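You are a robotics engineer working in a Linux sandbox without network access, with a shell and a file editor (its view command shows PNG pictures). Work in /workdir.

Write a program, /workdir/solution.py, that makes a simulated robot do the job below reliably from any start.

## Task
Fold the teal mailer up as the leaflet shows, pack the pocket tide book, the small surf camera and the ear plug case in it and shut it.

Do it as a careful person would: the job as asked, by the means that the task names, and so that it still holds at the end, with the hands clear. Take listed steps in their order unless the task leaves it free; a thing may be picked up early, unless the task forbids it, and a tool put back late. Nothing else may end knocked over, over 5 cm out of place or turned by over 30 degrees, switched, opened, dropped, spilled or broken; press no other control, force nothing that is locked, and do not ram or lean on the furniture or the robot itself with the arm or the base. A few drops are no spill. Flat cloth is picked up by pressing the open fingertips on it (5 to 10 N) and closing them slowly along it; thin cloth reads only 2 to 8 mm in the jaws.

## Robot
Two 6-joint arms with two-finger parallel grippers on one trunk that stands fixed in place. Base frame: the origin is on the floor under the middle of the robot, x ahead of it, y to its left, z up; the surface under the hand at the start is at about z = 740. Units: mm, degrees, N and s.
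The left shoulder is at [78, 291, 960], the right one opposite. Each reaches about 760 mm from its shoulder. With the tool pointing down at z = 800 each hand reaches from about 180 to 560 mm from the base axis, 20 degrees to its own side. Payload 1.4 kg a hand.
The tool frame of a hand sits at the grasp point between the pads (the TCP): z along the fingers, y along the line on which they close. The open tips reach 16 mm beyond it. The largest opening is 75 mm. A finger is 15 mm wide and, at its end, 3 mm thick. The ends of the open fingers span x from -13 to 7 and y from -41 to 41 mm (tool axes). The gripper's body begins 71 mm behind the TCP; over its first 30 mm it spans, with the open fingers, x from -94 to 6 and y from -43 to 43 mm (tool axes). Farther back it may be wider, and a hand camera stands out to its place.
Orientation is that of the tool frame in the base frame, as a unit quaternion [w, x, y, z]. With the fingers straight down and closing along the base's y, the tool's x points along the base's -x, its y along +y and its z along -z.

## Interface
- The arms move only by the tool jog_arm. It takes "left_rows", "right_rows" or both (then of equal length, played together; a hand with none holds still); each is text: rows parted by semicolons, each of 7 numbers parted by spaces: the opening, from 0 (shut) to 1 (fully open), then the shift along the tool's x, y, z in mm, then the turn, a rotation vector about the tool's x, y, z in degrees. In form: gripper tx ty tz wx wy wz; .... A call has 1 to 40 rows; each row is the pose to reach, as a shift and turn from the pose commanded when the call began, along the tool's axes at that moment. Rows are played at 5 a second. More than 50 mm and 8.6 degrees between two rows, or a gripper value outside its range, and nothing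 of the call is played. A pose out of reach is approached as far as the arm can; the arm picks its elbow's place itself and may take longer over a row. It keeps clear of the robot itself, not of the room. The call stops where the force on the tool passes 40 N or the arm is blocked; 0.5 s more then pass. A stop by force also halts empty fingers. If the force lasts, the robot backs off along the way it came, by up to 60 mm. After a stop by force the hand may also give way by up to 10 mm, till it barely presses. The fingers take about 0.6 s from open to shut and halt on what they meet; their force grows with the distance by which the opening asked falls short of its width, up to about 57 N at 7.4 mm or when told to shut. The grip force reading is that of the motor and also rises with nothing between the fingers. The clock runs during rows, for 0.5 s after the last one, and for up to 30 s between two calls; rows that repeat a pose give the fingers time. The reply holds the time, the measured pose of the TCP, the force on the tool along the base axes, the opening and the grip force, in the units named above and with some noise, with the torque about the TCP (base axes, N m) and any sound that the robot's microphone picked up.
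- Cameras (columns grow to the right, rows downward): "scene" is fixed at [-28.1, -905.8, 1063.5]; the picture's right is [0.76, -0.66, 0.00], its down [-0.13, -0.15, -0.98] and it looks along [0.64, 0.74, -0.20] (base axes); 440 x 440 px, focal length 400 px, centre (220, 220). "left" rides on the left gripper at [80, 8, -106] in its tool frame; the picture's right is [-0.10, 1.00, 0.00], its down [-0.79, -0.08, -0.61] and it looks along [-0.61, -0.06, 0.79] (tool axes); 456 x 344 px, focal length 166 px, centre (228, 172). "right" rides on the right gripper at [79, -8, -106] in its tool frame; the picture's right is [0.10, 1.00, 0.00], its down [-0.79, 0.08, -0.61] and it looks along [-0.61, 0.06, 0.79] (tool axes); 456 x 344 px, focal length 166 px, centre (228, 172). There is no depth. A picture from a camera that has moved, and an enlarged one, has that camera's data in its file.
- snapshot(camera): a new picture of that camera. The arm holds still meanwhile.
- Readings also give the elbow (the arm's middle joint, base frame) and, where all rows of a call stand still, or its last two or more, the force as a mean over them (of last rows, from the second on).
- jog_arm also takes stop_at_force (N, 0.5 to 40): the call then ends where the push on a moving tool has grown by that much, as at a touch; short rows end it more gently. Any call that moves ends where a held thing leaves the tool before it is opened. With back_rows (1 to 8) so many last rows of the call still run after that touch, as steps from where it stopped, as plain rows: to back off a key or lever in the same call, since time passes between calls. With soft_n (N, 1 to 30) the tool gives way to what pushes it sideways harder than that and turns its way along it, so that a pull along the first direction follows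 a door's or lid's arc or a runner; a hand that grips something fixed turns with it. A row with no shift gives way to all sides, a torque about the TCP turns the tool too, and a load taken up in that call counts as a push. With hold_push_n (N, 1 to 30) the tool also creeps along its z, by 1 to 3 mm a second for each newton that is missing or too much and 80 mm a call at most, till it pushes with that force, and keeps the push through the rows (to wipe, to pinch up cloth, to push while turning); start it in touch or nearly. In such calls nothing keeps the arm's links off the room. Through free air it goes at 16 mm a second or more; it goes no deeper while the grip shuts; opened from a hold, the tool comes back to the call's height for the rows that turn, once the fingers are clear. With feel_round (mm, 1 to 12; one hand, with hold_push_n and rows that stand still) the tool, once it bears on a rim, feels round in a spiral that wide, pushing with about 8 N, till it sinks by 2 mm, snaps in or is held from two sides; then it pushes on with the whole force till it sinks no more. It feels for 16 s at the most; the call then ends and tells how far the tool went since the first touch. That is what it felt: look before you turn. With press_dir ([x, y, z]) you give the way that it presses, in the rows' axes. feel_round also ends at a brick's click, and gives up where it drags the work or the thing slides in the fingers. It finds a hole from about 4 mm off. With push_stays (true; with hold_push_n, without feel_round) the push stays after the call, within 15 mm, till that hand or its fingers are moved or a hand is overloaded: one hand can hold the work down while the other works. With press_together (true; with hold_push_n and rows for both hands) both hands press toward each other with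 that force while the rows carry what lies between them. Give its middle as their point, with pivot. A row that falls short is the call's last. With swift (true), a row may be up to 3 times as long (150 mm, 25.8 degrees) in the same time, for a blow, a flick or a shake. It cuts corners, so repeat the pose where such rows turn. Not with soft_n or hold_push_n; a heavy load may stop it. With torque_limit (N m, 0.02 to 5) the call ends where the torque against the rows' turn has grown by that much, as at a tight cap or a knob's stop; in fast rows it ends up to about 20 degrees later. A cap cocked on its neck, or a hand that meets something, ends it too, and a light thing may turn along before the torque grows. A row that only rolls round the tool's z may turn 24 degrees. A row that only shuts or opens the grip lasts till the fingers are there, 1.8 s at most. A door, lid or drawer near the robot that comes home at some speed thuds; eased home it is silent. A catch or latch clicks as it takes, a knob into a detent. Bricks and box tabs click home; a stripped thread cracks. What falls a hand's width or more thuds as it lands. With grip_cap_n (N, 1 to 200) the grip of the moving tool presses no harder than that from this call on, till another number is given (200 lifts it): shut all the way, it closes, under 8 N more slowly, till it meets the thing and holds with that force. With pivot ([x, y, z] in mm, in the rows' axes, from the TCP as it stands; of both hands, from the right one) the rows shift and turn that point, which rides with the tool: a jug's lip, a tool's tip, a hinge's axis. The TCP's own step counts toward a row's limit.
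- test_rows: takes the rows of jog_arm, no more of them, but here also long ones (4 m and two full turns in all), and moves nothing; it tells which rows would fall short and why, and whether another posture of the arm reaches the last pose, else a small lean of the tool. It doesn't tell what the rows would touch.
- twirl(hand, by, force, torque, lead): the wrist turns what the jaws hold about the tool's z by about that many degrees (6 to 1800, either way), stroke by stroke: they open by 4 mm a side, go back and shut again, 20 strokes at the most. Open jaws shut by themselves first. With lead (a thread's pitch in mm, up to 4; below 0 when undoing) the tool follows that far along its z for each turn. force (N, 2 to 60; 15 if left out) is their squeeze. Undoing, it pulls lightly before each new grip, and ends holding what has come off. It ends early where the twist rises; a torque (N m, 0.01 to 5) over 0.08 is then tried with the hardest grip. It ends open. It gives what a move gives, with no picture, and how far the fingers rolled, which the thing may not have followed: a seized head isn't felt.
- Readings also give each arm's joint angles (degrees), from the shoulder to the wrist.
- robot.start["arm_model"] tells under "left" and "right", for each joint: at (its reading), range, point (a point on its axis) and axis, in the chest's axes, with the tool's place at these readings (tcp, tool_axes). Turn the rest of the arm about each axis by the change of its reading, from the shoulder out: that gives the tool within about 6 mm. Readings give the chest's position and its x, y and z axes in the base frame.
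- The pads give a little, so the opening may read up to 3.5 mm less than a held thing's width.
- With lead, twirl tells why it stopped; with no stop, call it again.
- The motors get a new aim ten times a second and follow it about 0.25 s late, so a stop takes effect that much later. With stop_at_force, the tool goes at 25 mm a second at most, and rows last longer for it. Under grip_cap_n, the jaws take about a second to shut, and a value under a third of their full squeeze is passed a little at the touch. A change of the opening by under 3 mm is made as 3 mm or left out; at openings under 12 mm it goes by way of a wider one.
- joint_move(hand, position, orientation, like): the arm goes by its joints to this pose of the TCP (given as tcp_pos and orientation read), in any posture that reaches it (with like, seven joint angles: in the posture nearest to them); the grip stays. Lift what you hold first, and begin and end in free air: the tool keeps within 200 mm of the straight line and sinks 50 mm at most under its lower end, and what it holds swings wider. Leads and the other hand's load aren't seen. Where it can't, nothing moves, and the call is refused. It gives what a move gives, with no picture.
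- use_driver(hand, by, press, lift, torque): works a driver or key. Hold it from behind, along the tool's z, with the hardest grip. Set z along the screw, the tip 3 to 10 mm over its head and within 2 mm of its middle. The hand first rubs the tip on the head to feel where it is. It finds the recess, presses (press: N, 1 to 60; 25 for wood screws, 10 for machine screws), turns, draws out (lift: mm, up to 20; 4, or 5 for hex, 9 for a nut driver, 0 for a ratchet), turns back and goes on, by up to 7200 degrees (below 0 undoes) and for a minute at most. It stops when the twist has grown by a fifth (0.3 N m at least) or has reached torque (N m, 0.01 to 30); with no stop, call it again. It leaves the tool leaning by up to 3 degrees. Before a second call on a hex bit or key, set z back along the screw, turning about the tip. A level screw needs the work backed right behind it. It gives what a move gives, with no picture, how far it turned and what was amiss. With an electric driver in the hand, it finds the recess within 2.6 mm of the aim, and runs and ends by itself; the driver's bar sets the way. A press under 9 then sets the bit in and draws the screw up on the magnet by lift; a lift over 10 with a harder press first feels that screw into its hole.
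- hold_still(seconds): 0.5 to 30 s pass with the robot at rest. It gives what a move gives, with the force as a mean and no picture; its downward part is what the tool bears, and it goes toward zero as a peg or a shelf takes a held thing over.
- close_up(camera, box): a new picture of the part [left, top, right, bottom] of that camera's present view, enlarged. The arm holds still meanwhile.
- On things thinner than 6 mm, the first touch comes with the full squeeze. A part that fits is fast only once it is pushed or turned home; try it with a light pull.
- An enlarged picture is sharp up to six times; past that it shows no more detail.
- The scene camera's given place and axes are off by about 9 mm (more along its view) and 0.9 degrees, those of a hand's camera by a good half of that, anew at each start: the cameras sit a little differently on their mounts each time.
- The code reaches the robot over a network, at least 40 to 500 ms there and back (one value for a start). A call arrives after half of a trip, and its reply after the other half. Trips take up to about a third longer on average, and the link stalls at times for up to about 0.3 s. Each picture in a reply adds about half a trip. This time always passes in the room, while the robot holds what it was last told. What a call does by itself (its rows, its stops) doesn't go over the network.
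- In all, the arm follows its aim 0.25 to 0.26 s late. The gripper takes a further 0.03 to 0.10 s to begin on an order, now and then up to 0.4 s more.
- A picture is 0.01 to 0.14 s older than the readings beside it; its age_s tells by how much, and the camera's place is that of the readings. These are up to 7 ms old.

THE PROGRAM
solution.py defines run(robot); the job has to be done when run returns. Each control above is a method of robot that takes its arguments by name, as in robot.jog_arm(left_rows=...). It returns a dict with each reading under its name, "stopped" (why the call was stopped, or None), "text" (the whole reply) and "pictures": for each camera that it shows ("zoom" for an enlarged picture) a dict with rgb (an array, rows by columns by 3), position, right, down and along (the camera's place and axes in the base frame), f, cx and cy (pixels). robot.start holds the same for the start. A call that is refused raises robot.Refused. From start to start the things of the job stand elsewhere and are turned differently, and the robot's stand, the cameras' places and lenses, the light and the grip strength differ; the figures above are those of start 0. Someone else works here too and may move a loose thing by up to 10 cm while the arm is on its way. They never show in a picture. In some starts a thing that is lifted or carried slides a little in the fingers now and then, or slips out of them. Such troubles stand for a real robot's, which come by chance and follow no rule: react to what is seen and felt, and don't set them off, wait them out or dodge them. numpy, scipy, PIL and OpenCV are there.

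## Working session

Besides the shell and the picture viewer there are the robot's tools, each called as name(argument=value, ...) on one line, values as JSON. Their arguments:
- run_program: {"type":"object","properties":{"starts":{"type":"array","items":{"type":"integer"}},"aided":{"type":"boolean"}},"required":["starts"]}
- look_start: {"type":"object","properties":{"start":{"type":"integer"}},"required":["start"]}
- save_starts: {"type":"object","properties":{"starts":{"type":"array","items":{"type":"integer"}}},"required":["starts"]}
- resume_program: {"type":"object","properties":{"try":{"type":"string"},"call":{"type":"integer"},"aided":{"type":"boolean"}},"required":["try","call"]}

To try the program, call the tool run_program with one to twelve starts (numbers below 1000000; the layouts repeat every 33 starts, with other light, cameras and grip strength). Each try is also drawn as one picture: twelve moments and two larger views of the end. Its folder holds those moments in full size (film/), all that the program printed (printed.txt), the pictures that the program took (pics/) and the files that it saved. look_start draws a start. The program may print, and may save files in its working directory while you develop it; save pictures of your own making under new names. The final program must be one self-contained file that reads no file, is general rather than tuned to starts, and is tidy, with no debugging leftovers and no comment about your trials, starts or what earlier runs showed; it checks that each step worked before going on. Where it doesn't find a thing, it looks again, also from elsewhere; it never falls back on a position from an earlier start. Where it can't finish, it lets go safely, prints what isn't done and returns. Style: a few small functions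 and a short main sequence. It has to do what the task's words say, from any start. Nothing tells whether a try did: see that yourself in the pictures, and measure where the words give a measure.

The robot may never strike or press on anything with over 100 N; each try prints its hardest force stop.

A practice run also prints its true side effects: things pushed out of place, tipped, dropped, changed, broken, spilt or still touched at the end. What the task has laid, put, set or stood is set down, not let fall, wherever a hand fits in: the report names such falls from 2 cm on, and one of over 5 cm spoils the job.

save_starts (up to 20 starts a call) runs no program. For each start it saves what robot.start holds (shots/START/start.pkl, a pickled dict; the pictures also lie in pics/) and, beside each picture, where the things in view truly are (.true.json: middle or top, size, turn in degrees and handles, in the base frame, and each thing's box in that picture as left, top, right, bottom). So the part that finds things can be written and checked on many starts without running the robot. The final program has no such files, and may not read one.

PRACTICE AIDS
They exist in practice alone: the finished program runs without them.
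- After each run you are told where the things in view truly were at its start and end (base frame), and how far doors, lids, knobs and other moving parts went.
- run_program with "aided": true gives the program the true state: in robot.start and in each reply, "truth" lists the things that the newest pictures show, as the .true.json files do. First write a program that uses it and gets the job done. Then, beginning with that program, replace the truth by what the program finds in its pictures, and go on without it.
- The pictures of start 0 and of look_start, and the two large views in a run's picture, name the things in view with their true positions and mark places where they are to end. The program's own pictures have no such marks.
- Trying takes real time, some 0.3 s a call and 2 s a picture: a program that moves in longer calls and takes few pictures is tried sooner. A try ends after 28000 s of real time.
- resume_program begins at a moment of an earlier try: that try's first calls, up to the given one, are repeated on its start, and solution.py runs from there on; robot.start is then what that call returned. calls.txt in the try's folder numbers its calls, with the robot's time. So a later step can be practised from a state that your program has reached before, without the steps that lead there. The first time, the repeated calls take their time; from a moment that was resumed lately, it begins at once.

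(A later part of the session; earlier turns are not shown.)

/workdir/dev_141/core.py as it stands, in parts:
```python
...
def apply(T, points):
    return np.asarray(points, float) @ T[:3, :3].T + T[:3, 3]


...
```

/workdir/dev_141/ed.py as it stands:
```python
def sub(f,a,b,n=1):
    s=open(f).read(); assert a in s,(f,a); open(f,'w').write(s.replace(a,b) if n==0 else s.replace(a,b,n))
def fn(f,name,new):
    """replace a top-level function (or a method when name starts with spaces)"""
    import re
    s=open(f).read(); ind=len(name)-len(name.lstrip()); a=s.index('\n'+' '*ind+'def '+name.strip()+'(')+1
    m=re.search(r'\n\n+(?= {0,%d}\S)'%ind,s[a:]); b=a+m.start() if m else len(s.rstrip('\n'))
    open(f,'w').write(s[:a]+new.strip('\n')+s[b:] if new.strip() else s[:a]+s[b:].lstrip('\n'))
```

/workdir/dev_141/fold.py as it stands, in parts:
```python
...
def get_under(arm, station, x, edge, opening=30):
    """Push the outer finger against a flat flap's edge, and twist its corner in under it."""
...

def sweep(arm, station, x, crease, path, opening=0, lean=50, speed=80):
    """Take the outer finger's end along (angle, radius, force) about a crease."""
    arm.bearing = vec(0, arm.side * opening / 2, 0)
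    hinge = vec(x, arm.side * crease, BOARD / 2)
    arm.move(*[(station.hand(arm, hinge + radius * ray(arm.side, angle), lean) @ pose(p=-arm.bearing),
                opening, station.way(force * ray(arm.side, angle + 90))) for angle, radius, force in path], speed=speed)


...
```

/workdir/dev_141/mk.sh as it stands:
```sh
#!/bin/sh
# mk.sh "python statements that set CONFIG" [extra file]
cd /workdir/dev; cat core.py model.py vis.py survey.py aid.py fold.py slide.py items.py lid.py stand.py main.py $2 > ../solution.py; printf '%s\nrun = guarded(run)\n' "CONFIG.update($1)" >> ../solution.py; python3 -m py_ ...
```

```bash
cd /workdir; awk '/^.stage 5/{p=1} p' runs/143_start503/log.txt | cut -c1-160 | head -30; echo; grep -n "get_under" dev/*.py; echo; for f in $(ls -d runs/135_* runs/140_* runs/139_*); do awk -v n=$f '/touch left -5.0/ && !d {d=1; c=0; t=$4} d==1 && /^.t/ {c++; if(c<=3){match($0,/e\[[^]]*\] F\[[^]]*\]/); s=s" | "substr($0,RSTART,RLENGTH)} if(c==1){match($0,/l\[[^]]*\]/); p=substr($0,RSTART,RLENGTH)} if(c==3){d=2}} END{gsub(/  +/," ",s); print substr(n,6), t, p, s}' $f/log.txt; done
```

```text
.stage 5 204.9
.t208 l[ 415.8  234.8 1010.1] e[0.9 0.9 2.1] F[-3.  0. -2.] w75
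.t211 l[270.  378.6 975.4] e[-0.  -1.4  0.4] F[2. 0. 1.] w75
.t215 r[ 411.4  159.7 1010.9] e[-3.5 -0.1  2.9] F[0. 1. 1.] w75
.t218 r[ 268.6 -381.3  967.6] e[-1.4 -1.3 -7.4] F[-0.  0. -3.] w75
 see (470 197 -139) err(3 -1 -0)
stroke [ 472.4  195.5 -139.5] [481.   59.  -89.5]
.t222 l[539.6 345.3 791. ] e[-1.2  0.6  4.5] F[-5.  1. -0.] w75
.t224 l[539.2 345.1 752.4] e[-1.6  0.4  0.9] F[-2. -0.  2.] w0
.t226 l[538.1 344.9 744.6] e[-2.6  0.2  3.1] F[1. 1. 8.] w0
  touch left -3.0 4.0
.t230 r[401.6  48.1 793.1] e[-2.4  1.9  6.6] F[-1. -0.  1.] w75
.t231 r[400.3  46.8 750.1] e[-3.7  0.7 -1.4] F[0. 1. 0.] w0
.t233 r[399.3  46.3 744.6] e[-4.8  0.2  3.1] F[-2. -0.  7.] w0
  touch right -3.0 3.9
.t242 l[479.6 214.  748.3] e[61.  14.6  6.8] F[4. 2. 5.] w0 r[467.6 -94.7 743.7] e[-75.7 -13.3   2.2] F[-5.  1.  5.] w0 M(475 44 -119 t0)
.t245 l[424.8 197.8 748.1] e[ 6.1 -1.7  6.6] F[4. 2. 3.] w0 r[554.2 -76.1 747.1] e[10.8  5.3  5.6] F[-4. -2.  1.] w0 M(488 42 -93 t0)
.t247 l[411.3 206.4 786. ] e[ 0.8 -0.9 -0.5] F[ 0. -2. -2.] w0 r[552.1 -90.3 785.8] e[ 0.7 -0.9 -0.7] F[-1.  1. -2.] w0
.t250 r[ 269.  -381.2  968.7] e[-1.  -1.2 -6.3] F[-1. -0. -3.] w0
.t253 l[ 427.7   96.8 1001. ] e[ 1.7  0.8 -7. ] F[-2.  1. -1.] w0
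.t256 l[269.4 381.4 974.9] e[-0.6  1.4 -0.1] F[2. 0. 2.] w0
.t260 r[ 421.1   22.  1008.6] e[-4.9  0.   0.6] F[3. 2. 4.] w0
.t263 r[ 270.  -381.9  968. ] e[-0.  -1.9 -7. ] F[-1.  1. -3.] w0
 see (489 63 -90) err(2 -1 0)
stroke [490.8  61.4 -90.2] [481.  59.   0.]
.t268 l[559.5 208.6 790.7] e[-0.9 -1.5  4.2] F[-6.  2.  0.] w0
.t269 l[558.  209.8 751.6] e[-2.4 -0.4  0.1] F[ 2. -0.  2.] w0
.t271 l[555.8 209.7 745.7] e[-4.6 -0.5  4.2] F[-2.  1.  8.] w0
  touch left -3.0 4.7
.t275 r[418.6 -86.  790.2] e[-2.7  1.4  3.7] F[-2. -2.  0.] w0

dev/e15.py:7:    get_under(R, S, 0, 279)
dev/e15.py:24:    get_under(L, S, 45, 117, 9, 8)
dev/e17.py:8:    get_under(L, S, 45, 117, 9, 8)
dev/e19.py:4:    get_under(L, S, 0, 279)
dev/e19.py:20:    get_under(R, S, 25, 117, 9, 8)
dev/fold.py:47:def get_under(arm, station, x, edge, opening=30):
dev/fold.py:84:    get_under(arm, station, 0, 279)
dev/fold.py:98:        get_under(arm, station, 0, 279)
dev/fold.py:191:    get_under(arm, station, 0, 222.5)

135_start302 4.2 l[378.7 355.9 749.1]  | e[ 0.7 -3.9 5. ] F[3. 9. 6.] | e[-12.3 -32.9 10.5] F[0. 1. 1.] | e[ 0.8 -0.3 2. ] F[-2. -2. 1.]
135_start305 5.4 l[539.3 276.  751.1]  | e[ 0.7 -5. 5.9] F[-10. 8. 3.] | e[ 1.6 -2.3 6.5] F[2. 7. 2.] | e[ 0.8 -0.7 1.2] F[-1. -1. 0.]
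135_start312 6.3 l[433.  328.6 752.4]  | e[-3.4 -4.6 6.2] F[-1. 8. 4.] | e[-16.9 -34. 10.1] F[0. 1. 1.] | e[ 1.2 -1.2 2.1] F[-3. -2. 0.]
135_start318 2.5 l[384.5 357.7 746.8]  | e[-0.3 0.8 4.5] F[ 3. 10. 8.] | e[-13.8 -32.7 9. ] F[-0. 0. 2.] | e[ 0.6 -1.6 1.6] F[-1. 0. 0.]
135_start319 6.5 l[507.9 294.2 752.2]  | e[ 0.4 -1. 5.8] F[6. 8. 4.] | e[-16.8 -35.8 11.2] F[1. 1. 0.] | e[ 1.8 -3.4 4.3] F[-3. -2. -0.]
135_start321 1.2 l[390.  352.4 745.9]  | e[-2.4 -2.2 4.7] F[-2. 8. 9.] | e[-2.6 -7.6 3.5] F[-0. 7. 3.] | e[ 0.5 -1.7 1.4] F[-3. -2. 3.]
135_start323 4.3 l[415.4 354.4 750.1]  | e[-1.2 -3.7 5.9] F[3. 9. 4.] | e[ -4.5 -18.1 9.9] F[-0. 3. 2.] | e[-0.1 -1.2 1.6] F[-2. -1. 1.]
135_start324 7.4 l[449.5 331.8 752.7]  | e[-1.2 -3.1 5.4] F[5. 8. 5.] | e[ -9.1 -18.8 7.1] F[0. 2. 0.] | e[-0.6 -0.8 1.7] F[-4. -2. 1.]
135_start325 7.5 l[420.2 328.4 753.5]  | e[-1.7 -3.3 6.2] F[2. 8. 4.] | e[-3.3 -8.7 4.2] F[1. 5. 2.] | e[ 0.8 -0.4 1.4] F[-3. -2. -0.]
135_start326 4.4 l[381.5 360.6 748.7]  | e[-2. 2.3 4.4] F[ 0. 11. 5.] | e[-16.2 -35.7 7.9] F[0. 1. 3.] | e[-0.5 -2.1 1. ] F[-2. -2. 0.]
135_start327 2.3 l[397.3 338.9 746.6]  | e[-0.9 -2.8 4.4] F[-1. 8. 8.] | e[ -6.9 -22.4 9.4] F[-1. 4. 0.] | e[ 2.1 -1.9 2.9] F[-3. -2. 1.]
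135_start328 -1.1 l[422.4 318.8 743.3]  | e[-1.8 -1.2 4.4] F[2. 9. 8.] | e[-10.2 -25.9 10.8] F[-0. 2. 2.] | e[ 1.7 -2.5 4.5] F[-3. -2. 1.]
139_start402 8.0 l[428.4 342.7 753.8]  | e[-1.6 0.3 5.9] F[ 2. 10. 4.] | e[-10.9 -26.8 10. ] F[-0. 2. 0.] | e[ 0.8 -1.2 0.9] F[-2. -3. 1.]
139_start421 5.7 l[390.2 348.  750.6]  | e[ 0.1 -1.8 5. ] F[-0. 9. 3.] | e[-15. -33.9 9.5] F[1. 1. 2.] | e[-0.3 -1. 1.1] F[-3. -1. 1.]
139_start422 3.4 l[423.  350.9 749.1]  | e[-2.3 -3. 5.8] F[3. 9. 4.] | e[-2.6 -6.9 4.9] F[0. 7. 2.] | e[-0.6 -1.7 1.5] F[-2. -1. 0.]
139_start427 -0.9 l[422.8 332.3 743.6]  | e[-1.6 -1.3 4.6] F[1. 9. 8.] | e[-15.3 -34.3 10.6] F[-0. -0. 1.] | e[ 1.6 -1.3 2.4] F[-2. -1. 1.]
140_start397 3.6 l[458.5 319.7 749.6]  | e[-0.2 -3.4 6.1] F[5. 9. 5.] | e[-15. -32.2 11.9] F[ 1. 0. -2.] | e[ 0. -0.5 1.8] F[-4. -2. 1.]
140_start405 10.8 l[433.9 340.8 756.4]  | e[-1.7 -2.5 5.7] F[ 3. 10. 4.] | e[ -9.5 -24.7 9.3] F[-0. 2. 0.] | e[ 0.4 -0.9 2. ] F[-1. -0. -0.]
140_start408 7.9 l[428.  332.  753.7]  | e[-1.2 -4.5 5.9] F[3. 8. 4.] | e[ -8.3 -21.4 10.4] F[-0. 1. 2.] | e[ 1.7 -0.6 2.8] F[-3. -2. 2.]
140_start417 2.9 l[395.1 351.8 747.6]  | e[-1.6 0.2 4.8] F[0. 9. 7.] | e[ -6.7 -21.6 9.2] F[0. 2. 1.] | e[ 0.7 -2.7 2.5] F[-2. -1. 1.]
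140_start435 7.8 l[444.4 329.5 754.2]  | e[-1.4 -1.6 6.5] F[4. 9. 3.] | e[-14.5 -31.5 11.3] F[1. 2. 1.] | e[ 1.7 -0.4 1.9] F[-2. -3. 1.]
140_start454 6.4 l[401.1 340.  751.1]  | e[-1.4 -1.4 4.9] F[0. 9. 4.] | e[-1.6 -6.2 3.5] F[0. 6. 1.] | e[-1.2 0.1 0.6] F[-2. -2. 1.]
140_start455 4.7 l[410.2 353.5 750.2]  | e[-0.4 -3.8 5.6] F[ 5. 10. 3.] | e[-2.1 -7.4 4.5] F[1. 6. 2.] | e[ 0. -1.5 1.9] F[-3. -1. 2.]
140_start460 -0.4 l[409.4 332.5 744.2]  | e[-2.7 -2.3 4.7] F[0. 9. 8.] | e[-13. -30.6 10.9] F[1. 1. 1.] | e[ 1.9 -0.9 2.5] F[-3. -1. 0.]
```

```bash
cd /workdir/dev; grep -n '"tuck"' model.py | cut -c1-220; python3 - <<'E'
from ed import *
sub('fold.py','''def sweep(arm, station, x, crease''','''def get_under_lid(arm, station):
    """Get under the tuck flap: in its middle, or nearer to the robot where the arm would be too stretched."""
    get_under(arm, station, np.clip(480 - apply(station.frame, 279 * Y)[0], -50, 0), 279)


def sweep(arm, station, x, crease''')
sub('fold.py','get_under(arm, station, 0, 279)','get_under_lid(arm, station)',0)
E
./mk.sh 'until="raising the front wall"'; grep -n "get_under" fold.py
```

```text
19:             "tuck": ("lid", (0, 221.7), Y, tuck + [(-x, y) for x, y in tuck[::-1]])}
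47:def get_under(arm, station, x, edge, opening=30):
61:def get_under_lid(arm, station):
63:    get_under(arm, station, np.clip(480 - apply(station.frame, 279 * Y)[0], -50, 0), 279)
89:    get_under_lid(arm, station)
103:        get_under_lid(arm, station)
196:    get_under(arm, station, 0, 222.5)
```

run_program(starts=[305,338,503,536], aided=true)

```text
start 305: the program ran to its end; ended at 630 s after 320 calls; force stops 0; side effects: none; picture: runs/144_start305/film.png
truly, at the start (base frame, mm): teal mailer middle [474.0, 177.0, 741.0], turned -142.0 degrees; pocket tide book middle [391.0, 387.0, 748.0], turned 94.0 degrees; teal mailer inside top [476.0, 174.0, 743.0], turned -142.0 degrees; small surf camera middle [417.0, -70.0, 752.0], turned 123.0 degrees; ear plug case middle [591.0, 426.0, 749.0], turned -5.0 degrees; teal mailer right inner wall middle [323.0, 59.0, 741.0], turned to -0.0 degrees (shut 90.0, open 0.0); teal mailer right wall top middle [350.0, 80.0, 741.0], turned to -0.0 degrees (shut 90.0, open 0.0); teal mailer right outer wall middle [377.0, 101.0, 741.0], turned to -0.0 degrees (shut 90.0, open 0.0); teal mailer right front ear middle [334.0, 174.0, 741.0], turned to -0.0 degrees (shut 90.0, open 0.0); teal mailer right back ear middle [438.0, 42.0, 741.0], turned to 0.0 degrees (shut 90.0, open 0.0); teal mailer front wall middle [421.0, 244.0, 741.0], turned to 0.0 degrees (shut 90.0, open 0.0); teal mailer right lid wing middle [498.0, -20.0, 741.0], turned to 0.0 degrees (shut 90.0, open 0.0); teal mailer back wall middle [527.0, 110.0, 741.0], turned to -0.0 degrees (shut 90.0, open 0.0); teal mailer left front ear middle [509.0, 312.0, 741.0], turned to -0.0 degrees (shut 90.0, open 0.0); teal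 mailer lid middle [579.0, 44.0, 741.0], turned to -0.0 degrees (shut 90.0, open 0.0); teal mailer left outer wall middle [570.0, 253.0, 741.0], turned to -0.0 degrees (shut 90.0, open 0.0)
truly, at the end (base frame, mm): teal mailer middle [487.0, -2.0, 741.0], turned -9.0 degrees; pocket tide book middle [533.0, 536.0, 748.0], turned -2.0 degrees; teal mailer inside top [487.0, 2.0, 743.0], turned -9.0 degrees; small surf camera middle [394.0, -357.0, 752.0], turned 88.0 degrees; ear plug case middle [429.0, 541.0, 749.0], turned -21.0 degrees; teal mailer left lid wing middle [395.0, 75.0, 857.0], turned to 0.0 degrees (shut 90.0, open 0.0); teal mailer tuck flap middle [497.0, 64.0, 937.0], turned to 1.3 degrees (shut 90.0, open 0.0); teal mailer left back ear middle [387.0, 76.0, 771.0], turned to -14.6 degrees (shut 90.0, open 0.0); teal mailer lid middle [496.0, 59.0, 857.0], turned to -0.3 degrees (shut 90.0, open 0.0); teal mailer left front ear middle [364.0, -67.0, 750.0], turned to 0.1 degrees (shut 90.0, open 0.0); teal mailer left inner wall middle [297.0, 27.0, 742.0], turned to 0.0 degrees (shut 90.0, open 0.0); teal mailer left wall top middle [331.0, 22.0, 742.0], turned to 0.3 degrees (shut 90.0, open 0.0); teal mailer back wall middle [495.0, 54.0, 773.0], turned to 86.2 degrees (shut 90.0, open 0.0); teal mailer left outer wall middle [366.0, 17.0, 742.0], turned to 0.1 degrees (shut 90.0, open 0.0); teal mailer front wall middle [474.0, -85.0, 750.0], turned to 16.6 degrees (shut 90.0, open 0.0)
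truly, parts that move: teal mailer right inner wall turns from 90 (shut) to 0 (open) degrees: -0 at the start, -0 to -0 on the way, 0 at the end; teal mailer right wall top turns from 90 (shut) to 0 (open) degrees: -0 at the start, -0 to 0.4 on the way, 0.3 at the end; teal mailer right outer wall turns from 90 (shut) to 0 (open) degrees: -0 at the start, -0 to 3 on the way, 0 at the end; teal mailer right front ear turns from 90 (shut) to 0 (open) degrees: -0 at the start, -0 to 0.2 on the way, 0.1 at the end; teal mailer right back ear turns from 90 (shut) to 0 (open) degrees: 0 at the start, -30.5 to 0.2 on the way, -14.6 at the end; teal mailer front wall turns from 90 (shut) to 0 (open) degrees: 0 at the start, 0 to 44.1 on the way, 16.6 at the end; teal mailer right lid wing turns from 90 (shut) to 0 (open) degrees: 0 at the start, 0 to 0.1 on the way, 0.1 at the end; teal mailer back wall turns from 90 (shut) to 0 (open) degrees: -0 at the start, -0.2 to 147.7 on the way, 86.2 at the end
The mailer is folded, packed and shut.

start 338: the program ran to its end; ended at 627 s after 377 calls; force stops 0; side effects: none; picture: runs/144_start338/film.png
truly, at the start (base frame, mm): teal mailer middle [474.0, 177.0, 741.0], turned -142.0 degrees; pocket tide book middle [391.0, 387.0, 748.0], turned 94.0 degrees; teal mailer inside top [476.0, 174.0, 743.0], turned -142.0 degrees; small surf camera middle [417.0, -70.0, 752.0], turned 123.0 degrees; ear plug case middle [591.0, 426.0, 749.0], turned -5.0 degrees; teal mailer right inner wall middle [323.0, 59.0, 741.0], turned to -0.0 degrees (shut 90.0, open 0.0); teal mailer right wall top middle [350.0, 80.0, 741.0], turned to -0.0 degrees (shut 90.0, open 0.0); teal mailer right front ear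 middle [334.0, 174.0, 741.0], turned to -0.0 degrees (shut 90.0, open 0.0); teal mailer front wall middle [421.0, 244.0, 741.0], turned to 0.0 degrees (shut 90.0, open 0.0); teal mailer right outer wall middle [377.0, 101.0, 741.0], turned to -0.0 degrees (shut 90.0, open 0.0); teal mailer right back ear middle [438.0, 42.0, 741.0], turned to 0.0 degrees (shut 90.0, open 0.0); teal mailer left front ear middle [509.0, 312.0, 741.0], turned to -0.0 degrees (shut 90.0, open 0.0); teal mailer right lid wing middle [498.0, -20.0, 741.0], turned to 0.0 degrees (shut 90.0, open 0.0); teal mailer back wall middle [527.0, 110.0, 741.0], turned to -0.0 degrees (shut 90.0, open 0.0); teal mailer left outer wall middle [570.0, 253.0, 741.0], turned to -0.0 degrees (shut 90.0, open 0.0); teal mailer lid middle [579.0, 44.0, 741.0], turned to -0.0 degrees (shut 90.0, open 0.0)
truly, at the end (base frame, mm): teal mailer middle [489.0, 2.0, 741.0], turned -12.0 degrees; pocket tide book middle [540.0, 539.0, 748.0], turned -2.0 degrees; teal mailer inside top [490.0, 5.0, 743.0], turned -12.0 degrees; small surf camera middle [401.0, -357.0, 752.0], turned 87.0 degrees; ear plug case middle [432.0, 541.0, 749.0], turned -20.0 degrees; teal mailer left lid wing middle [401.0, 83.0, 857.0], turned to 0.0 degrees (shut 90.0, open 0.0); teal mailer left back ear middle [393.0, 84.0, 771.0], turned to -13.4 degrees (shut 90.0, open 0.0); teal mailer tuck flap middle [503.0, 68.0, 937.0], turned to 0.9 degrees (shut 90.0, open 0.0); teal mailer lid middle [502.0, 62.0, 857.0], turned to -0.4 degrees (shut 90.0, open 0.0); teal mailer left inner wall middle [302.0, 40.0, 742.0], turned to -0.0 degrees (shut 90.0, open 0.0); teal mailer left wall top middle [335.0, 33.0, 742.0], turned to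 0.2 degrees (shut 90.0, open 0.0); teal mailer left front ear middle [363.0, -57.0, 750.0], turned to 0.0 degrees (shut 90.0, open 0.0); teal mailer left outer wall middle [369.0, 26.0, 742.0], turned to 0.1 degrees (shut 90.0, open 0.0); teal mailer back wall middle [501.0, 56.0, 773.0], turned to 86.2 degrees (shut 90.0, open 0.0); teal mailer front wall middle [472.0, -81.0, 750.0], turned to 16.7 degrees (shut 90.0, open 0.0)
truly, parts that move: teal mailer right inner wall turns from 90 (shut) to 0 (open) degrees: -0 at the start, -0 to -0 on the way, 0 at the end; teal mailer right wall top turns from 90 (shut) to 0 (open) degrees: -0 at the start, -0 to 0.8 on the way, 0.7 at the end; teal mailer right front ear turns from 90 (shut) to 0 (open) degrees: -0 at the start, -0 to 0.2 on the way, 0.1 at the end; teal mailer front wall turns from 90 (shut) to 0 (open) degrees: 0 at the start, 0 to 44.7 on the way, 16.7 at the end; teal mailer right outer wall turns from 90 (shut) to 0 (open) degrees: -0 at the start, -0 to 2.5 on the way, 0 at the end; teal mailer right back ear turns from 90 (shut) to 0 (open) degrees: 0 at the start, -28.4 to 0.1 on the way, -13.4 at the end; teal mailer left front ear turns from 90 (shut) to 0 (open) degrees: -0 at the start, -0 to -0 on the way, 0 at the end; teal mailer right lid wing turns from 90 (shut) to 0 (open) degrees: 0 at the start, 0 to 0 on the way, 0 at the end
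The mailer is folded, packed and shut.

start 503: the program ran to its end; ended at 523 s after 320 calls; force stops 0; side effects: none; picture: runs/144_start503/film.png
truly, at the start (base frame, mm): teal mailer middle [474.0, 177.0, 741.0], turned -142.0 degrees; pocket tide book middle [391.0, 387.0, 748.0], turned 94.0 degrees; teal mailer inside top [476.0, 174.0, 743.0], turned -142.0 degrees; small surf camera middle [417.0, -70.0, 752.0], turned 123.0 degrees; ear plug case middle [591.0, 426.0, 749.0], turned -5.0 degrees; teal mailer right inner wall middle [323.0, 59.0, 741.0], turned to -0.0 degrees (shut 90.0, open 0.0); teal mailer right wall top middle [350.0, 80.0, 741.0], turned to -0.0 degrees (shut 90.0, open 0.0); teal mailer front wall middle [421.0, 244.0, 741.0], turned to 0.0 degrees (shut 90.0, open 0.0); teal mailer right outer wall middle [377.0, 101.0, 741.0], turned to -0.0 degrees (shut 90.0, open 0.0); teal mailer left front ear middle [509.0, 312.0, 741.0], turned to -0.0 degrees (shut 90.0, open 0.0); teal mailer right front ear middle [334.0, 174.0, 741.0], turned to -0.0 degrees (shut 90.0, open 0.0); teal mailer right back ear middle [438.0, 42.0, 741.0], turned to 0.0 degrees (shut 90.0, open 0.0); teal mailer left outer wall middle [570.0, 253.0, 741.0], turned to -0.0 degrees (shut 90.0, open 0.0); teal mailer right lid wing middle [498.0, -20.0, 741.0], turned to 0.0 degrees (shut 90.0, open 0.0); teal mailer left wall top middle [597.0, 274.0, 741.0], turned to 0.0 degrees (shut 90.0, open 0.0); teal mailer left inner wall middle [624.0, 296.0, 741.0], turned to 0.0 degrees (shut 90.0, open 0.0)
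truly, at the end (base frame, mm): teal mailer middle [485.0, -1.0, 741.0], turned -13.0 degrees; pocket tide book middle [537.0, 537.0, 748.0], turned -2.0 degrees; teal mailer inside top [486.0, 3.0, 743.0], turned -13.0 degrees; small surf camera middle [392.0, -357.0, 752.0], turned 88.0 degrees; ear plug case middle [428.0, 542.0, 749.0], turned -21.0 degrees; teal mailer left lid wing middle [398.0, 83.0, 857.0], turned to 0.1 degrees (shut 90.0, open 0.0); teal mailer left back ear middle [391.0, 84.0, 771.0], turned to -13.5 degrees (shut 90.0, open 0.0); teal mailer tuck flap middle [500.0, 64.0, 937.0], turned to 0.9 degrees (shut 90.0, open 0.0); teal mailer lid middle [499.0, 60.0, 857.0], turned to -0.2 degrees (shut 90.0, open 0.0); teal mailer left inner wall middle [298.0, 43.0, 742.0], turned to -0.0 degrees (shut 90.0, open 0.0); teal mailer left wall top middle [331.0, 35.0, 742.0], turned to 0.3 degrees (shut 90.0, open 0.0); teal mailer left front ear middle [358.0, -56.0, 750.0], turned to 0.1 degrees (shut 90.0, open 0.0); teal mailer left outer wall middle [365.0, 27.0, 742.0], turned to 0.0 degrees (shut 90.0, open 0.0); teal mailer back wall middle [497.0, 54.0, 773.0], turned to 86.3 degrees (shut 90.0, open 0.0); teal mailer front wall middle [466.0, -82.0, 750.0], turned to 16.6 degrees (shut 90.0, open 0.0)
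truly, parts that move: teal mailer right inner wall turns from 90 (shut) to 0 (open) degrees: -0 at the start, -0 to -0 on the way, 0 at the end; teal mailer right wall top turns from 90 (shut) to 0 (open) degrees: -0 at the start, -0 to 0.5 on the way, 0.4 at the end; teal mailer front wall turns from 90 (shut) to 0 (open) degrees: 0 at the start, 0 to 44.5 on the way, 16.6 at the end; teal mailer right outer wall turns from 90 (shut) to 0 (open) degrees: -0 at the start, -0 to 2.3 on the way, -0 at the end; teal mailer left front ear turns from 90 (shut) to 0 (open) degrees: -0 at the start, -0 to 0.1 on the way, 0.1 at the end; teal mailer right front ear turns from 90 (shut) to 0 (open) degrees: -0 at the start, -0 to 0.3 on the way, 0.3 at the end; teal mailer right back ear turns from 90 (shut) to 0 (open) degrees: 0 at the start, -28.6 to 0.1 on the way, -13.5 at the end; teal mailer left outer wall turns from 90 (shut) to 0 (open) degrees: -0 at the start, -0 to 2.3 on the way, 0 at the end
The mailer is folded, packed and shut.

start 536: the program ran to its end; ended at 516 s after 320 calls; force stops 0; side effects: none; picture: runs/144_start536/film.png
truly, at the start (base frame, mm): teal mailer middle [474.0, 177.0, 741.0], turned -142.0 degrees; pocket tide book middle [391.0, 387.0, 748.0], turned 94.0 degrees; teal mailer inside top [476.0, 174.0, 743.0], turned -142.0 degrees; small surf camera middle [417.0, -70.0, 752.0], turned 123.0 degrees; ear plug case middle [591.0, 426.0, 749.0], turned -5.0 degrees; teal mailer right inner wall middle [323.0, 59.0, 741.0], turned to -0.0 degrees (shut 90.0, open 0.0); teal mailer right wall top middle [350.0, 80.0, 741.0], turned to -0.0 degrees (shut 90.0, open 0.0); teal mailer right outer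 wall middle [377.0, 101.0, 741.0], turned to -0.0 degrees (shut 90.0, open 0.0); teal mailer right back ear middle [438.0, 42.0, 741.0], turned to 0.0 degrees (shut 90.0, open 0.0); teal mailer right front ear middle [334.0, 174.0, 741.0], turned to -0.0 degrees (shut 90.0, open 0.0); teal mailer front wall middle [421.0, 244.0, 741.0], turned to 0.0 degrees (shut 90.0, open 0.0); teal mailer right lid wing middle [498.0, -20.0, 741.0], turned to 0.0 degrees (shut 90.0, open 0.0); teal mailer left front ear middle [509.0, 312.0, 741.0], turned to -0.0 degrees (shut 90.0, open 0.0); teal mailer back wall middle [527.0, 110.0, 741.0], turned to -0.0 degrees (shut 90.0, open 0.0); teal mailer lid middle [579.0, 44.0, 741.0], turned to -0.0 degrees (shut 90.0, open 0.0); teal mailer left outer wall middle [570.0, 253.0, 741.0], turned to -0.0 degrees (shut 90.0, open 0.0)
truly, at the end (base frame, mm): teal mailer middle [494.0, 3.0, 741.0], turned -11.0 degrees; pocket tide book middle [540.0, 538.0, 748.0], turned -3.0 degrees; teal mailer inside top [494.0, 7.0, 743.0], turned -11.0 degrees; small surf camera middle [398.0, -359.0, 752.0], turned 87.0 degrees; teal mailer left lid wing middle [405.0, 83.0, 857.0], turned to 0.1 degrees (shut 90.0, open 0.0); teal mailer left back ear middle [397.0, 85.0, 771.0], turned to -13.5 degrees (shut 90.0, open 0.0); teal mailer tuck flap middle [506.0, 69.0, 937.0], turned to 1.1 degrees (shut 90.0, open 0.0); teal mailer lid middle [505.0, 64.0, 857.0], turned to -0.4 degrees (shut 90.0, open 0.0); teal mailer left inner wall middle [305.0, 40.0, 742.0], turned to 0.0 degrees (shut 90.0, open 0.0); teal mailer left wall top middle [339.0, 33.0, 742.0], turned to 0.1 degrees (shut 90.0, open 0.0); teal mailer left front ear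 middle [369.0, -57.0, 750.0], turned to 0.1 degrees (shut 90.0, open 0.0); teal mailer left outer wall middle [373.0, 27.0, 742.0], turned to 0.1 degrees (shut 90.0, open 0.0); teal mailer back wall middle [504.0, 58.0, 773.0], turned to 86.3 degrees (shut 90.0, open 0.0); teal mailer front wall middle [478.0, -79.0, 750.0], turned to 16.1 degrees (shut 90.0, open 0.0)
truly, parts that move: teal mailer right inner wall turns from 90 (shut) to 0 (open) degrees: -0 at the start, -0 to -0 on the way, -0 at the end; teal mailer right wall top turns from 90 (shut) to 0 (open) degrees: -0 at the start, -0 to 0.5 on the way, 0.4 at the end; teal mailer right outer wall turns from 90 (shut) to 0 (open) degrees: -0 at the start, -0 to 2.8 on the way, 0.1 at the end; teal mailer right back ear turns from 90 (shut) to 0 (open) degrees: 0 at the start, -28.8 to 0.1 on the way, -13.5 at the end; teal mailer right front ear turns from 90 (shut) to 0 (open) degrees: -0 at the start, -0 to 0.2 on the way, 0.1 at the end; teal mailer front wall turns from 90 (shut) to 0 (open) degrees: 0 at the start, 0 to 43.5 on the way, 16.1 at the end; teal mailer right lid wing turns from 90 (shut) to 0 (open) degrees: 0 at the start, 0 to 0 on the way, 0 at the end; teal mailer left front ear turns from 90 (shut) to 0 (open) degrees: -0 at the start, -0 to 0.1 on the way, 0.1 at the end
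The mailer is folded, packed and shut.
```

```bash
cd /workdir; for f in runs/144_*; do echo == $f; grep -E "AGAIN|TROUBLE" $f/log.txt | cut -c1-200; grep -A3 "touch left -5.0" $f/log.txt | cut -c1-90; done
```

```text
== runs/144_start305
  touch left -5.0 5.8
.t489 l[477.6 282.2 751.9] e[ 0.6 -5.1  6.3] F[5. 8. 3.] w31 H[-3. -2. 18.]
.t494 l[471.9 267.9 767.3] e[ -9.9 -23.3  12.1] F[-1.  1.  1.] w30 H[-2. -2. 18.] M(488 -1
.t496 l[479.4 273.3 768. ] e[ 1.3 -3.4  4.3] F[-3. -2.  1.] w30 H[-3. -3. 18.]
--
  touch left -5.0 5.8
.t558 l[476.  281.  751.7] e[-1.1 -4.7  6. ] F[1. 9. 3.] w31 H[-3. -2. 18.]
.t563 l[468.6 260.1 766.2] e[-13.3 -29.5  11. ] F[1. 2. 0.] w30 H[-3. -2. 18.] ba5 li4
.t566 l[479.  273.  768.2] e[ 0.6 -2.2  4.5] F[-4. -2.  2.] w30 H[-3. -2. 18.]
== runs/144_start338
TROUBLE set_aside stopped in row 2 (left hand): the held thing left the tool; the commanded pose is now the measured one
AGAIN setting the book aside
  touch left -5.0 3.9
.t499 l[485.  286.9 749.9] e[-1.4 -3.   6.1] F[-0.  8.  3.] w31 H[-3. -1. 16.]
.t503 l[482.5 268.5 766.8] e[ -8.8 -24.9  13.6] F[0. 3. 2.] w30 H[-2. -2. 17.] M(490 3 -12
.t506 l[487.7 276.9 765.6] e[ 0.6 -2.3  3.8] F[-4. -1.  1.] w30 H[-2. -2. 16.]
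--
  touch left -5.0 3.8
.t561 l[480.4 286.3 750. ] e[-1.1 -4.2  6.3] F[8. 9. 4.] w31 H[-2. -1. 18.]
.t566 l[472.9 266.3 764.9] e[-13.6 -27.8  11.6] F[1. 2. 0.] w30 H[-3. -1. 18.] ba5 li4
.t568 l[483.2 277.4 765.6] e[ 1.  -2.4  3.8] F[-3. -1.  1.] w30 H[-2. -2. 18.]
== runs/144_start503
  touch left -5.0 4.7
.t399 l[487.7 286.7 750.7] e[-0.4 -3.6  6.1] F[4. 8. 4.] w31 H[-3. -1. 19.]
.t403 l[479.9 267.  766.3] e[-13.2 -26.8  12.2] F[1. 2. 1.] w30 H[-3. -4. 17.] M(486 2 -13
.t405 l[489.1 277.6 766.2] e[ 0.5 -2.   3.6] F[-3. -1.  1.] w30 H[-3. -3. 17.]
--
  touch left -5.0 4.8
.t459 l[484.7 285.7 750.7] e[-0.8 -5.2  6.1] F[-1.  8.  3.] w31 H[-3. -2. 17.]
.t464 l[477.1 267.4 764.7] e[-13.4 -27.1  10.5] F[-0.  2.  2.] w30 H[-3. -2. 17.] ba5 li4
.t466 l[486.9 279.  766.1] e[ 1.  -1.3  3.4] F[-6. -2.  1.] w30 H[-3. -1. 17.]
== runs/144_start536
  touch left -5.0 5.2
.t393 l[480.6 288.9 751.1] e[-2.2 -4.1  6. ] F[1. 8. 3.] w31 H[-2. -2. 16.]
.t397 l[471.7 264.7 765.1] e[-16.  -32.   10.5] F[-1.  0.  1.] w30 H[-2. -3. 18.] M(492 3 
.t400 l[485.3 280.3 767.1] e[ 1.6 -2.   4. ] F[-6. -2.  2.] w30 H[-2. -3. 17.]
--
  touch left -5.0 5.4
.t453 l[483.9 288.7 751.2] e[ 0.  -4.4  5.8] F[4. 8. 4.] w31 H[-2. -2. 16.] M(494 4 -11 t0
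.t457 l[473.  264.8 765.5] e[-15.7 -32.   10.6] F[ 1. -0.  1.] w30 H[-1. -2. 17.] ba6 li5
.t460 l[485.2 279.9 766.6] e[ 0.5 -2.5  3.2] F[-8. -2.  2.] w30 H[-1. -2. 17.] ba4
```

```bash
cd /workdir/dev; python3 fin.py; cp ../solution.py ../final_145.py; rm -rf /workdir/dev_145; cp -r /workdir/dev /workdir/dev_145; diff ../final_142.py ../solution.py
```

```text
undefined []
unused ['_', '__init__', 'run', '__getitem__']
1799 lines, longest 129
795a796,800
> def get_under_lid(arm, station):
>     """Get under the tuck flap: in its middle, or nearer to the robot where the arm would be too stretched."""
>     get_under(arm, station, np.clip(480 - apply(station.frame, 279 * Y)[0], -50, 0), 279)
> 
> 
819c824
<     get_under(arm, station, 0, 279)
---
>     get_under_lid(arm, station)
833c838
<         get_under(arm, station, 0, 279)
---
>         get_under_lid(arm, station)
```

run_program(starts=[513,514,515,518,519,522,524,525,527,569,534,559])

```text
start 513: the program ran to its end; ended at 1528 s after 860 calls; force stops 0; side effects: none; picture: runs/145_start513/film.png
truly, at the start (base frame, mm): teal mailer middle [433.0, 79.0, 741.0], turned 175.0 degrees; pocket tide book middle [633.0, 312.0, 748.0], turned 135.0 degrees; teal mailer inside top [432.0, 75.0, 743.0], turned 175.0 degrees; small surf camera middle [420.0, -291.0, 752.0], turned 172.0 degrees; ear plug case middle [297.0, 305.0, 749.0], turned -176.0 degrees; teal mailer right lid wing middle [316.0, -82.0, 741.0], turned to 0.0 degrees (shut 90.0, open 0.0); teal mailer right back ear middle [315.0, 4.0, 741.0], turned to 0.0 degrees (shut 90.0, open 0.0); teal mailer lid middle [418.0, -90.0, 741.0], turned to -0.0 degrees (shut 90.0, open 0.0); teal mailer right front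 ear middle [329.0, 172.0, 741.0], turned to -0.0 degrees (shut 90.0, open 0.0); teal mailer tuck flap middle [412.0, -170.0, 741.0], turned to -0.0 degrees (shut 90.0, open 0.0); teal mailer back wall middle [426.0, -7.0, 741.0], turned to -0.0 degrees (shut 90.0, open 0.0); teal mailer front wall middle [440.0, 164.0, 741.0], turned to 0.0 degrees (shut 90.0, open 0.0); teal mailer right outer wall middle [311.0, 89.0, 741.0], turned to -0.0 degrees (shut 90.0, open 0.0); teal mailer right wall top middle [276.0, 92.0, 741.0], turned to -0.0 degrees (shut 90.0, open 0.0); teal mailer right inner wall middle [242.0, 95.0, 741.0], turned to -0.0 degrees (shut 90.0, open 0.0); teal mailer left lid wing middle [521.0, -99.0, 741.0], turned to 0.0 degrees (shut 90.0, open 0.0)
truly, at the end (base frame, mm): teal mailer middle [441.0, 98.0, 741.0], turned -92.0 degrees; teal mailer inside top [445.0, 98.0, 743.0], turned -92.0 degrees; small surf camera middle [420.0, 121.0, 755.0], turned -92.0 degrees; teal mailer left wall top middle [444.0, 186.0, 805.0], turned to 89.8 degrees (shut 90.0, open 0.0); teal mailer left front ear middle [414.0, 187.0, 772.0], turned to 89.5 degrees (shut 90.0, open 0.0); teal mailer left outer wall middle [444.0, 189.0, 773.0], turned to 89.6 degrees (shut 90.0, open 0.0); teal mailer left inner wall middle [444.0, 182.0, 774.0], turned to 89.5 degrees (shut 90.0, open 0.0); teal mailer left back ear middle [474.0, 185.0, 771.0], turned to 89.5 degrees (shut 90.0, open 0.0); teal mailer front wall middle [387.0, 100.0, 773.0], turned to 89.3 degrees (shut 90.0, open 0.0); teal mailer tuck flap middle [390.0, 100.0, 772.0], turned to 88.3 degrees (shut 90.0, open 0.0); teal mailer lid middle [441.0, 98.0, 802.0], turned to 91.3 degrees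 (shut 90.0, open 0.0); teal mailer back wall middle [494.0, 96.0, 773.0], turned to 91.1 degrees (shut 90.0, open 0.0); teal mailer right wall top middle [438.0, 11.0, 805.0], turned to 88.4 degrees (shut 90.0, open 0.0); teal mailer right front ear middle [407.0, 12.0, 772.0], turned to 89.5 degrees (shut 90.0, open 0.0); teal mailer right lid wing middle [439.0, 19.0, 779.0], turned to 90.1 degrees (shut 90.0, open 0.0)
truly, parts that move: teal mailer right lid wing turns from 90 (shut) to 0 (open) degrees: 0 at the start, -0.7 to 153.1 on the way, 90.1 at the end; teal mailer right back ear turns from 90 (shut) to 0 (open) degrees: 0 at the start, -46.2 to 157.4 on the way, 89.5 at the end; teal mailer lid turns from 90 (shut) to 0 (open) degrees: -0 at the start, -9 to 91.4 on the way, 91.3 at the end; teal mailer right front ear turns from 90 (shut) to 0 (open) degrees: -0 at the start, -11.7 to 155.8 on the way, 89.5 at the end; teal mailer tuck flap turns from 90 (shut) to 0 (open) degrees: -0 at the start, -0.6 to 135.3 on the way, 88.3 at the end; teal mailer back wall turns from 90 (shut) to 0 (open) degrees: -0 at the start, -0 to 151.5 on the way, 91.1 at the end; teal mailer front wall turns from 90 (shut) to 0 (open) degrees: 0 at the start, 0 to 142.1 on the way, 89.3 at the end; teal mailer right outer wall turns from 90 (shut) to 0 (open) degrees: -0 at the start, -0 to 90.5 on the way, 89.6 at the end
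The mailer is folded, packed and shut.

start 514: the program ran to its end; ended at 1507 s after 820 calls; force stops 0; side effects: none; picture: runs/145_start514/film.png
truly, at the start (base frame, mm): teal mailer middle [509.0, -10.0, 741.0], turned 52.0 degrees; pocket tide book middle [493.0, 333.0, 748.0], turned 130.0 degrees; teal mailer inside top [506.0, -7.0, 743.0], turned 52.0 degrees; small surf camera middle [524.0, -267.0, 752.0], turned -146.0 degrees; ear plug case middle [368.0, 343.0, 749.0], turned -94.0 degrees; teal mailer tuck flap middle [313.0, 145.0, 741.0], turned to -0.0 degrees (shut 90.0, open 0.0); teal mailer left back ear middle [374.0, -45.0, 741.0], turned to 0.0 degrees (shut 90.0, open 0.0); teal mailer left inner wall middle [390.0, -160.0, 741.0], turned to 0.0 degrees (shut 90.0, open 0.0); teal mailer left wall top middle [411.0, -133.0, 741.0], turned to 0.0 degrees (shut 90.0, open 0.0); teal mailer left outer wall middle [433.0, -106.0, 741.0], turned to -0.0 degrees (shut 90.0, open 0.0); teal mailer right lid wing middle [440.0, 176.0, 741.0], turned to 0.0 degrees (shut 90.0, open 0.0); teal mailer left lid wing middle [312.0, 15.0, 741.0], turned to 0.0 degrees (shut 90.0, open 0.0); teal mailer lid middle [376.0, 96.0, 741.0], turned to -0.0 degrees (shut 90.0, open 0.0); teal mailer left front ear middle [506.0, -149.0, 741.0], turned to -0.0 degrees (shut 90.0, open 0.0); teal mailer back wall middle [442.0, 44.0, 741.0], turned to -0.0 degrees (shut 90.0, open 0.0); teal mailer right back ear middle [512.0, 130.0, 741.0], turned to 0.0 degrees (shut 90.0, open 0.0)
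truly, at the end (base frame, mm): teal mailer middle [436.0, 112.0, 741.0], turned -89.0 degrees; teal mailer inside top [440.0, 112.0, 743.0], turned -89.0 degrees; small surf camera middle [413.0, 139.0, 755.0], turned -87.0 degrees; teal mailer left wall top middle [435.0, 200.0, 805.0], turned to 88.5 degrees (shut 90.0, open 0.0); teal mailer left front ear middle [404.0, 200.0, 772.0], turned to 89.5 degrees (shut 90.0, open 0.0); teal mailer left outer wall middle [435.0, 203.0, 773.0], turned to 89.6 degrees (shut 90.0, open 0.0); teal mailer left inner wall middle [435.0, 196.0, 774.0], turned to 90.8 degrees (shut 90.0, open 0.0); teal mailer left back ear middle [464.0, 200.0, 771.0], turned to 89.5 degrees (shut 90.0, open 0.0); teal mailer front wall middle [381.0, 112.0, 773.0], turned to 89.2 degrees (shut 90.0, open 0.0); teal mailer tuck flap middle [384.0, 112.0, 772.0], turned to 88.2 degrees (shut 90.0, open 0.0); teal mailer lid middle [436.0, 112.0, 802.0], turned to 91.4 degrees (shut 90.0, open 0.0); teal mailer back wall middle [489.0, 113.0, 773.0], turned to 91.2 degrees (shut 90.0, open 0.0); teal mailer right wall top middle [436.0, 24.0, 805.0], turned to 89.6 degrees (shut 90.0, open 0.0); teal mailer right front ear middle [406.0, 24.0, 772.0], turned to 89.5 degrees (shut 90.0, open 0.0); teal mailer right lid wing middle [437.0, 33.0, 779.0], turned to 90.4 degrees (shut 90.0, open 0.0); teal mailer right inner wall middle [436.0, 28.0, 774.0], turned to 89.7 degrees (shut 90.0, open 0.0)
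truly, parts that move: teal mailer tuck flap turns from 90 (shut) to 0 (open) degrees: -0 at the start, -1.8 to 129.7 on the way, 88.2 at the end; teal mailer left back ear turns from 90 (shut) to 0 (open) degrees: 0 at the start, -32.6 to 148.3 on the way, 89.5 at the end; teal mailer left inner wall turns from 90 (shut) to 0 (open) degrees: 0 at the start, -0.1 to 109.2 on the way, 90.8 at the end; teal mailer left wall top turns from 90 (shut) to 0 (open) degrees: 0 at the start, 0 to 98.3 on the way, 88.5 at the end; teal mailer left outer wall turns from 90 (shut) to 0 (open) degrees: -0 at the start, -0 to 90.4 on the way, 89.6 at the end; teal mailer right lid wing turns from 90 (shut) to 0 (open) degrees: 0 at the start, 0 to 155 on the way, 90.4 at the end; teal mailer left lid wing turns from 90 (shut) to 0 (open) degrees: 0 at the start, 0 to 154.2 on the way, 90.3 at the end; teal mailer lid turns from 90 (shut) to 0 (open) degrees: -0 at the start, -5.4 to 91.4 on the way, 91.4 at the end
The mailer is folded, packed and shut.

start 515: the program ran to its end; ended at 1721 s after 861 calls; force stops 0; side effects: none; picture: runs/145_start515/film.png
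truly, at the start (base frame, mm): teal mailer middle [437.0, 218.0, 741.0], turned -124.0 degrees; pocket tide book middle [381.0, 473.0, 748.0], turned 22.0 degrees; teal mailer inside top [440.0, 215.0, 743.0], turned -124.0 degrees; small surf camera middle [308.0, -65.0, 752.0], turned 105.0 degrees; ear plug case middle [293.0, 377.0, 749.0], turned -38.0 degrees; teal mailer right inner wall middle [329.0, 59.0, 741.0], turned to 0.0 degrees (shut 90.0, open 0.0); teal mailer right wall top middle [348.0, 88.0, 741.0], turned to 0.0 degrees (shut 90.0, open 0.0); teal mailer right outer wall middle [368.0, 116.0, 741.0], turned to -0.0 degrees (shut 90.0, open 0.0); teal mailer front wall middle [366.0, 266.0, 741.0], turned to 0.0 degrees (shut 90.0, open 0.0); teal mailer right back ear middle [444.0, 78.0, 741.0], turned to 0.0 degrees (shut 90.0, open 0.0); teal mailer right front ear middle [305.0, 173.0, 741.0], turned to -0.0 degrees (shut 90.0, open 0.0); teal mailer left front ear middle [430.0, 357.0, 741.0], turned to -0.0 degrees (shut 90.0, open 0.0); teal mailer right lid wing middle [519.0, 37.0, 741.0], turned to 0.0 degrees (shut 90.0, open 0.0); teal mailer left outer wall middle [506.0, 319.0, 741.0], turned to -0.0 degrees (shut 90.0, open 0.0); teal mailer left wall top middle [525.0, 348.0, 741.0], turned to 0.0 degrees (shut 90.0, open 0.0); teal mailer left inner wall middle [545.0, 376.0, 741.0], turned to 0.0 degrees (shut 90.0, open 0.0)
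truly, at the end (base frame, mm): teal mailer middle [455.0, 116.0, 741.0], turned -94.0 degrees; teal mailer inside top [459.0, 116.0, 743.0], turned -94.0 degrees; small surf camera middle [435.0, 140.0, 755.0], turned 86.0 degrees; teal mailer left wall top middle [461.0, 204.0, 805.0], turned to 88.4 degrees (shut 90.0, open 0.0); teal mailer left front ear middle [431.0, 205.0, 772.0], turned to 89.5 degrees (shut 90.0, open 0.0); teal mailer left outer wall middle [461.0, 207.0, 773.0], turned to 89.6 degrees (shut 90.0, open 0.0); teal mailer left inner wall middle [461.0, 200.0, 774.0], turned to 91.0 degrees (shut 90.0, open 0.0); teal mailer left lid wing middle [461.0, 191.0, 779.0], turned to 99.5 degrees (shut 90.0, open 0.0); teal mailer left back ear middle [491.0, 202.0, 771.0], turned to 89.5 degrees (shut 90.0, open 0.0); teal mailer front wall middle [401.0, 120.0, 773.0], turned to 89.2 degrees (shut 90.0, open 0.0); teal mailer tuck flap middle [404.0, 119.0, 772.0], turned to 88.2 degrees (shut 90.0, open 0.0); teal mailer lid middle [456.0, 116.0, 802.0], turned to 91.4 degrees (shut 90.0, open 0.0); teal mailer back wall middle [509.0, 113.0, 773.0], turned to 91.2 degrees (shut 90.0, open 0.0); teal mailer right wall top middle [450.0, 28.0, 805.0], turned to 89.6 degrees (shut 90.0, open 0.0); teal mailer right front ear middle [419.0, 31.0, 772.0], turned to 89.5 degrees (shut 90.0, open 0.0); teal mailer right lid wing middle [452.0, 39.0, 779.0], turned to 96.2 degrees (shut 90.0, open 0.0)
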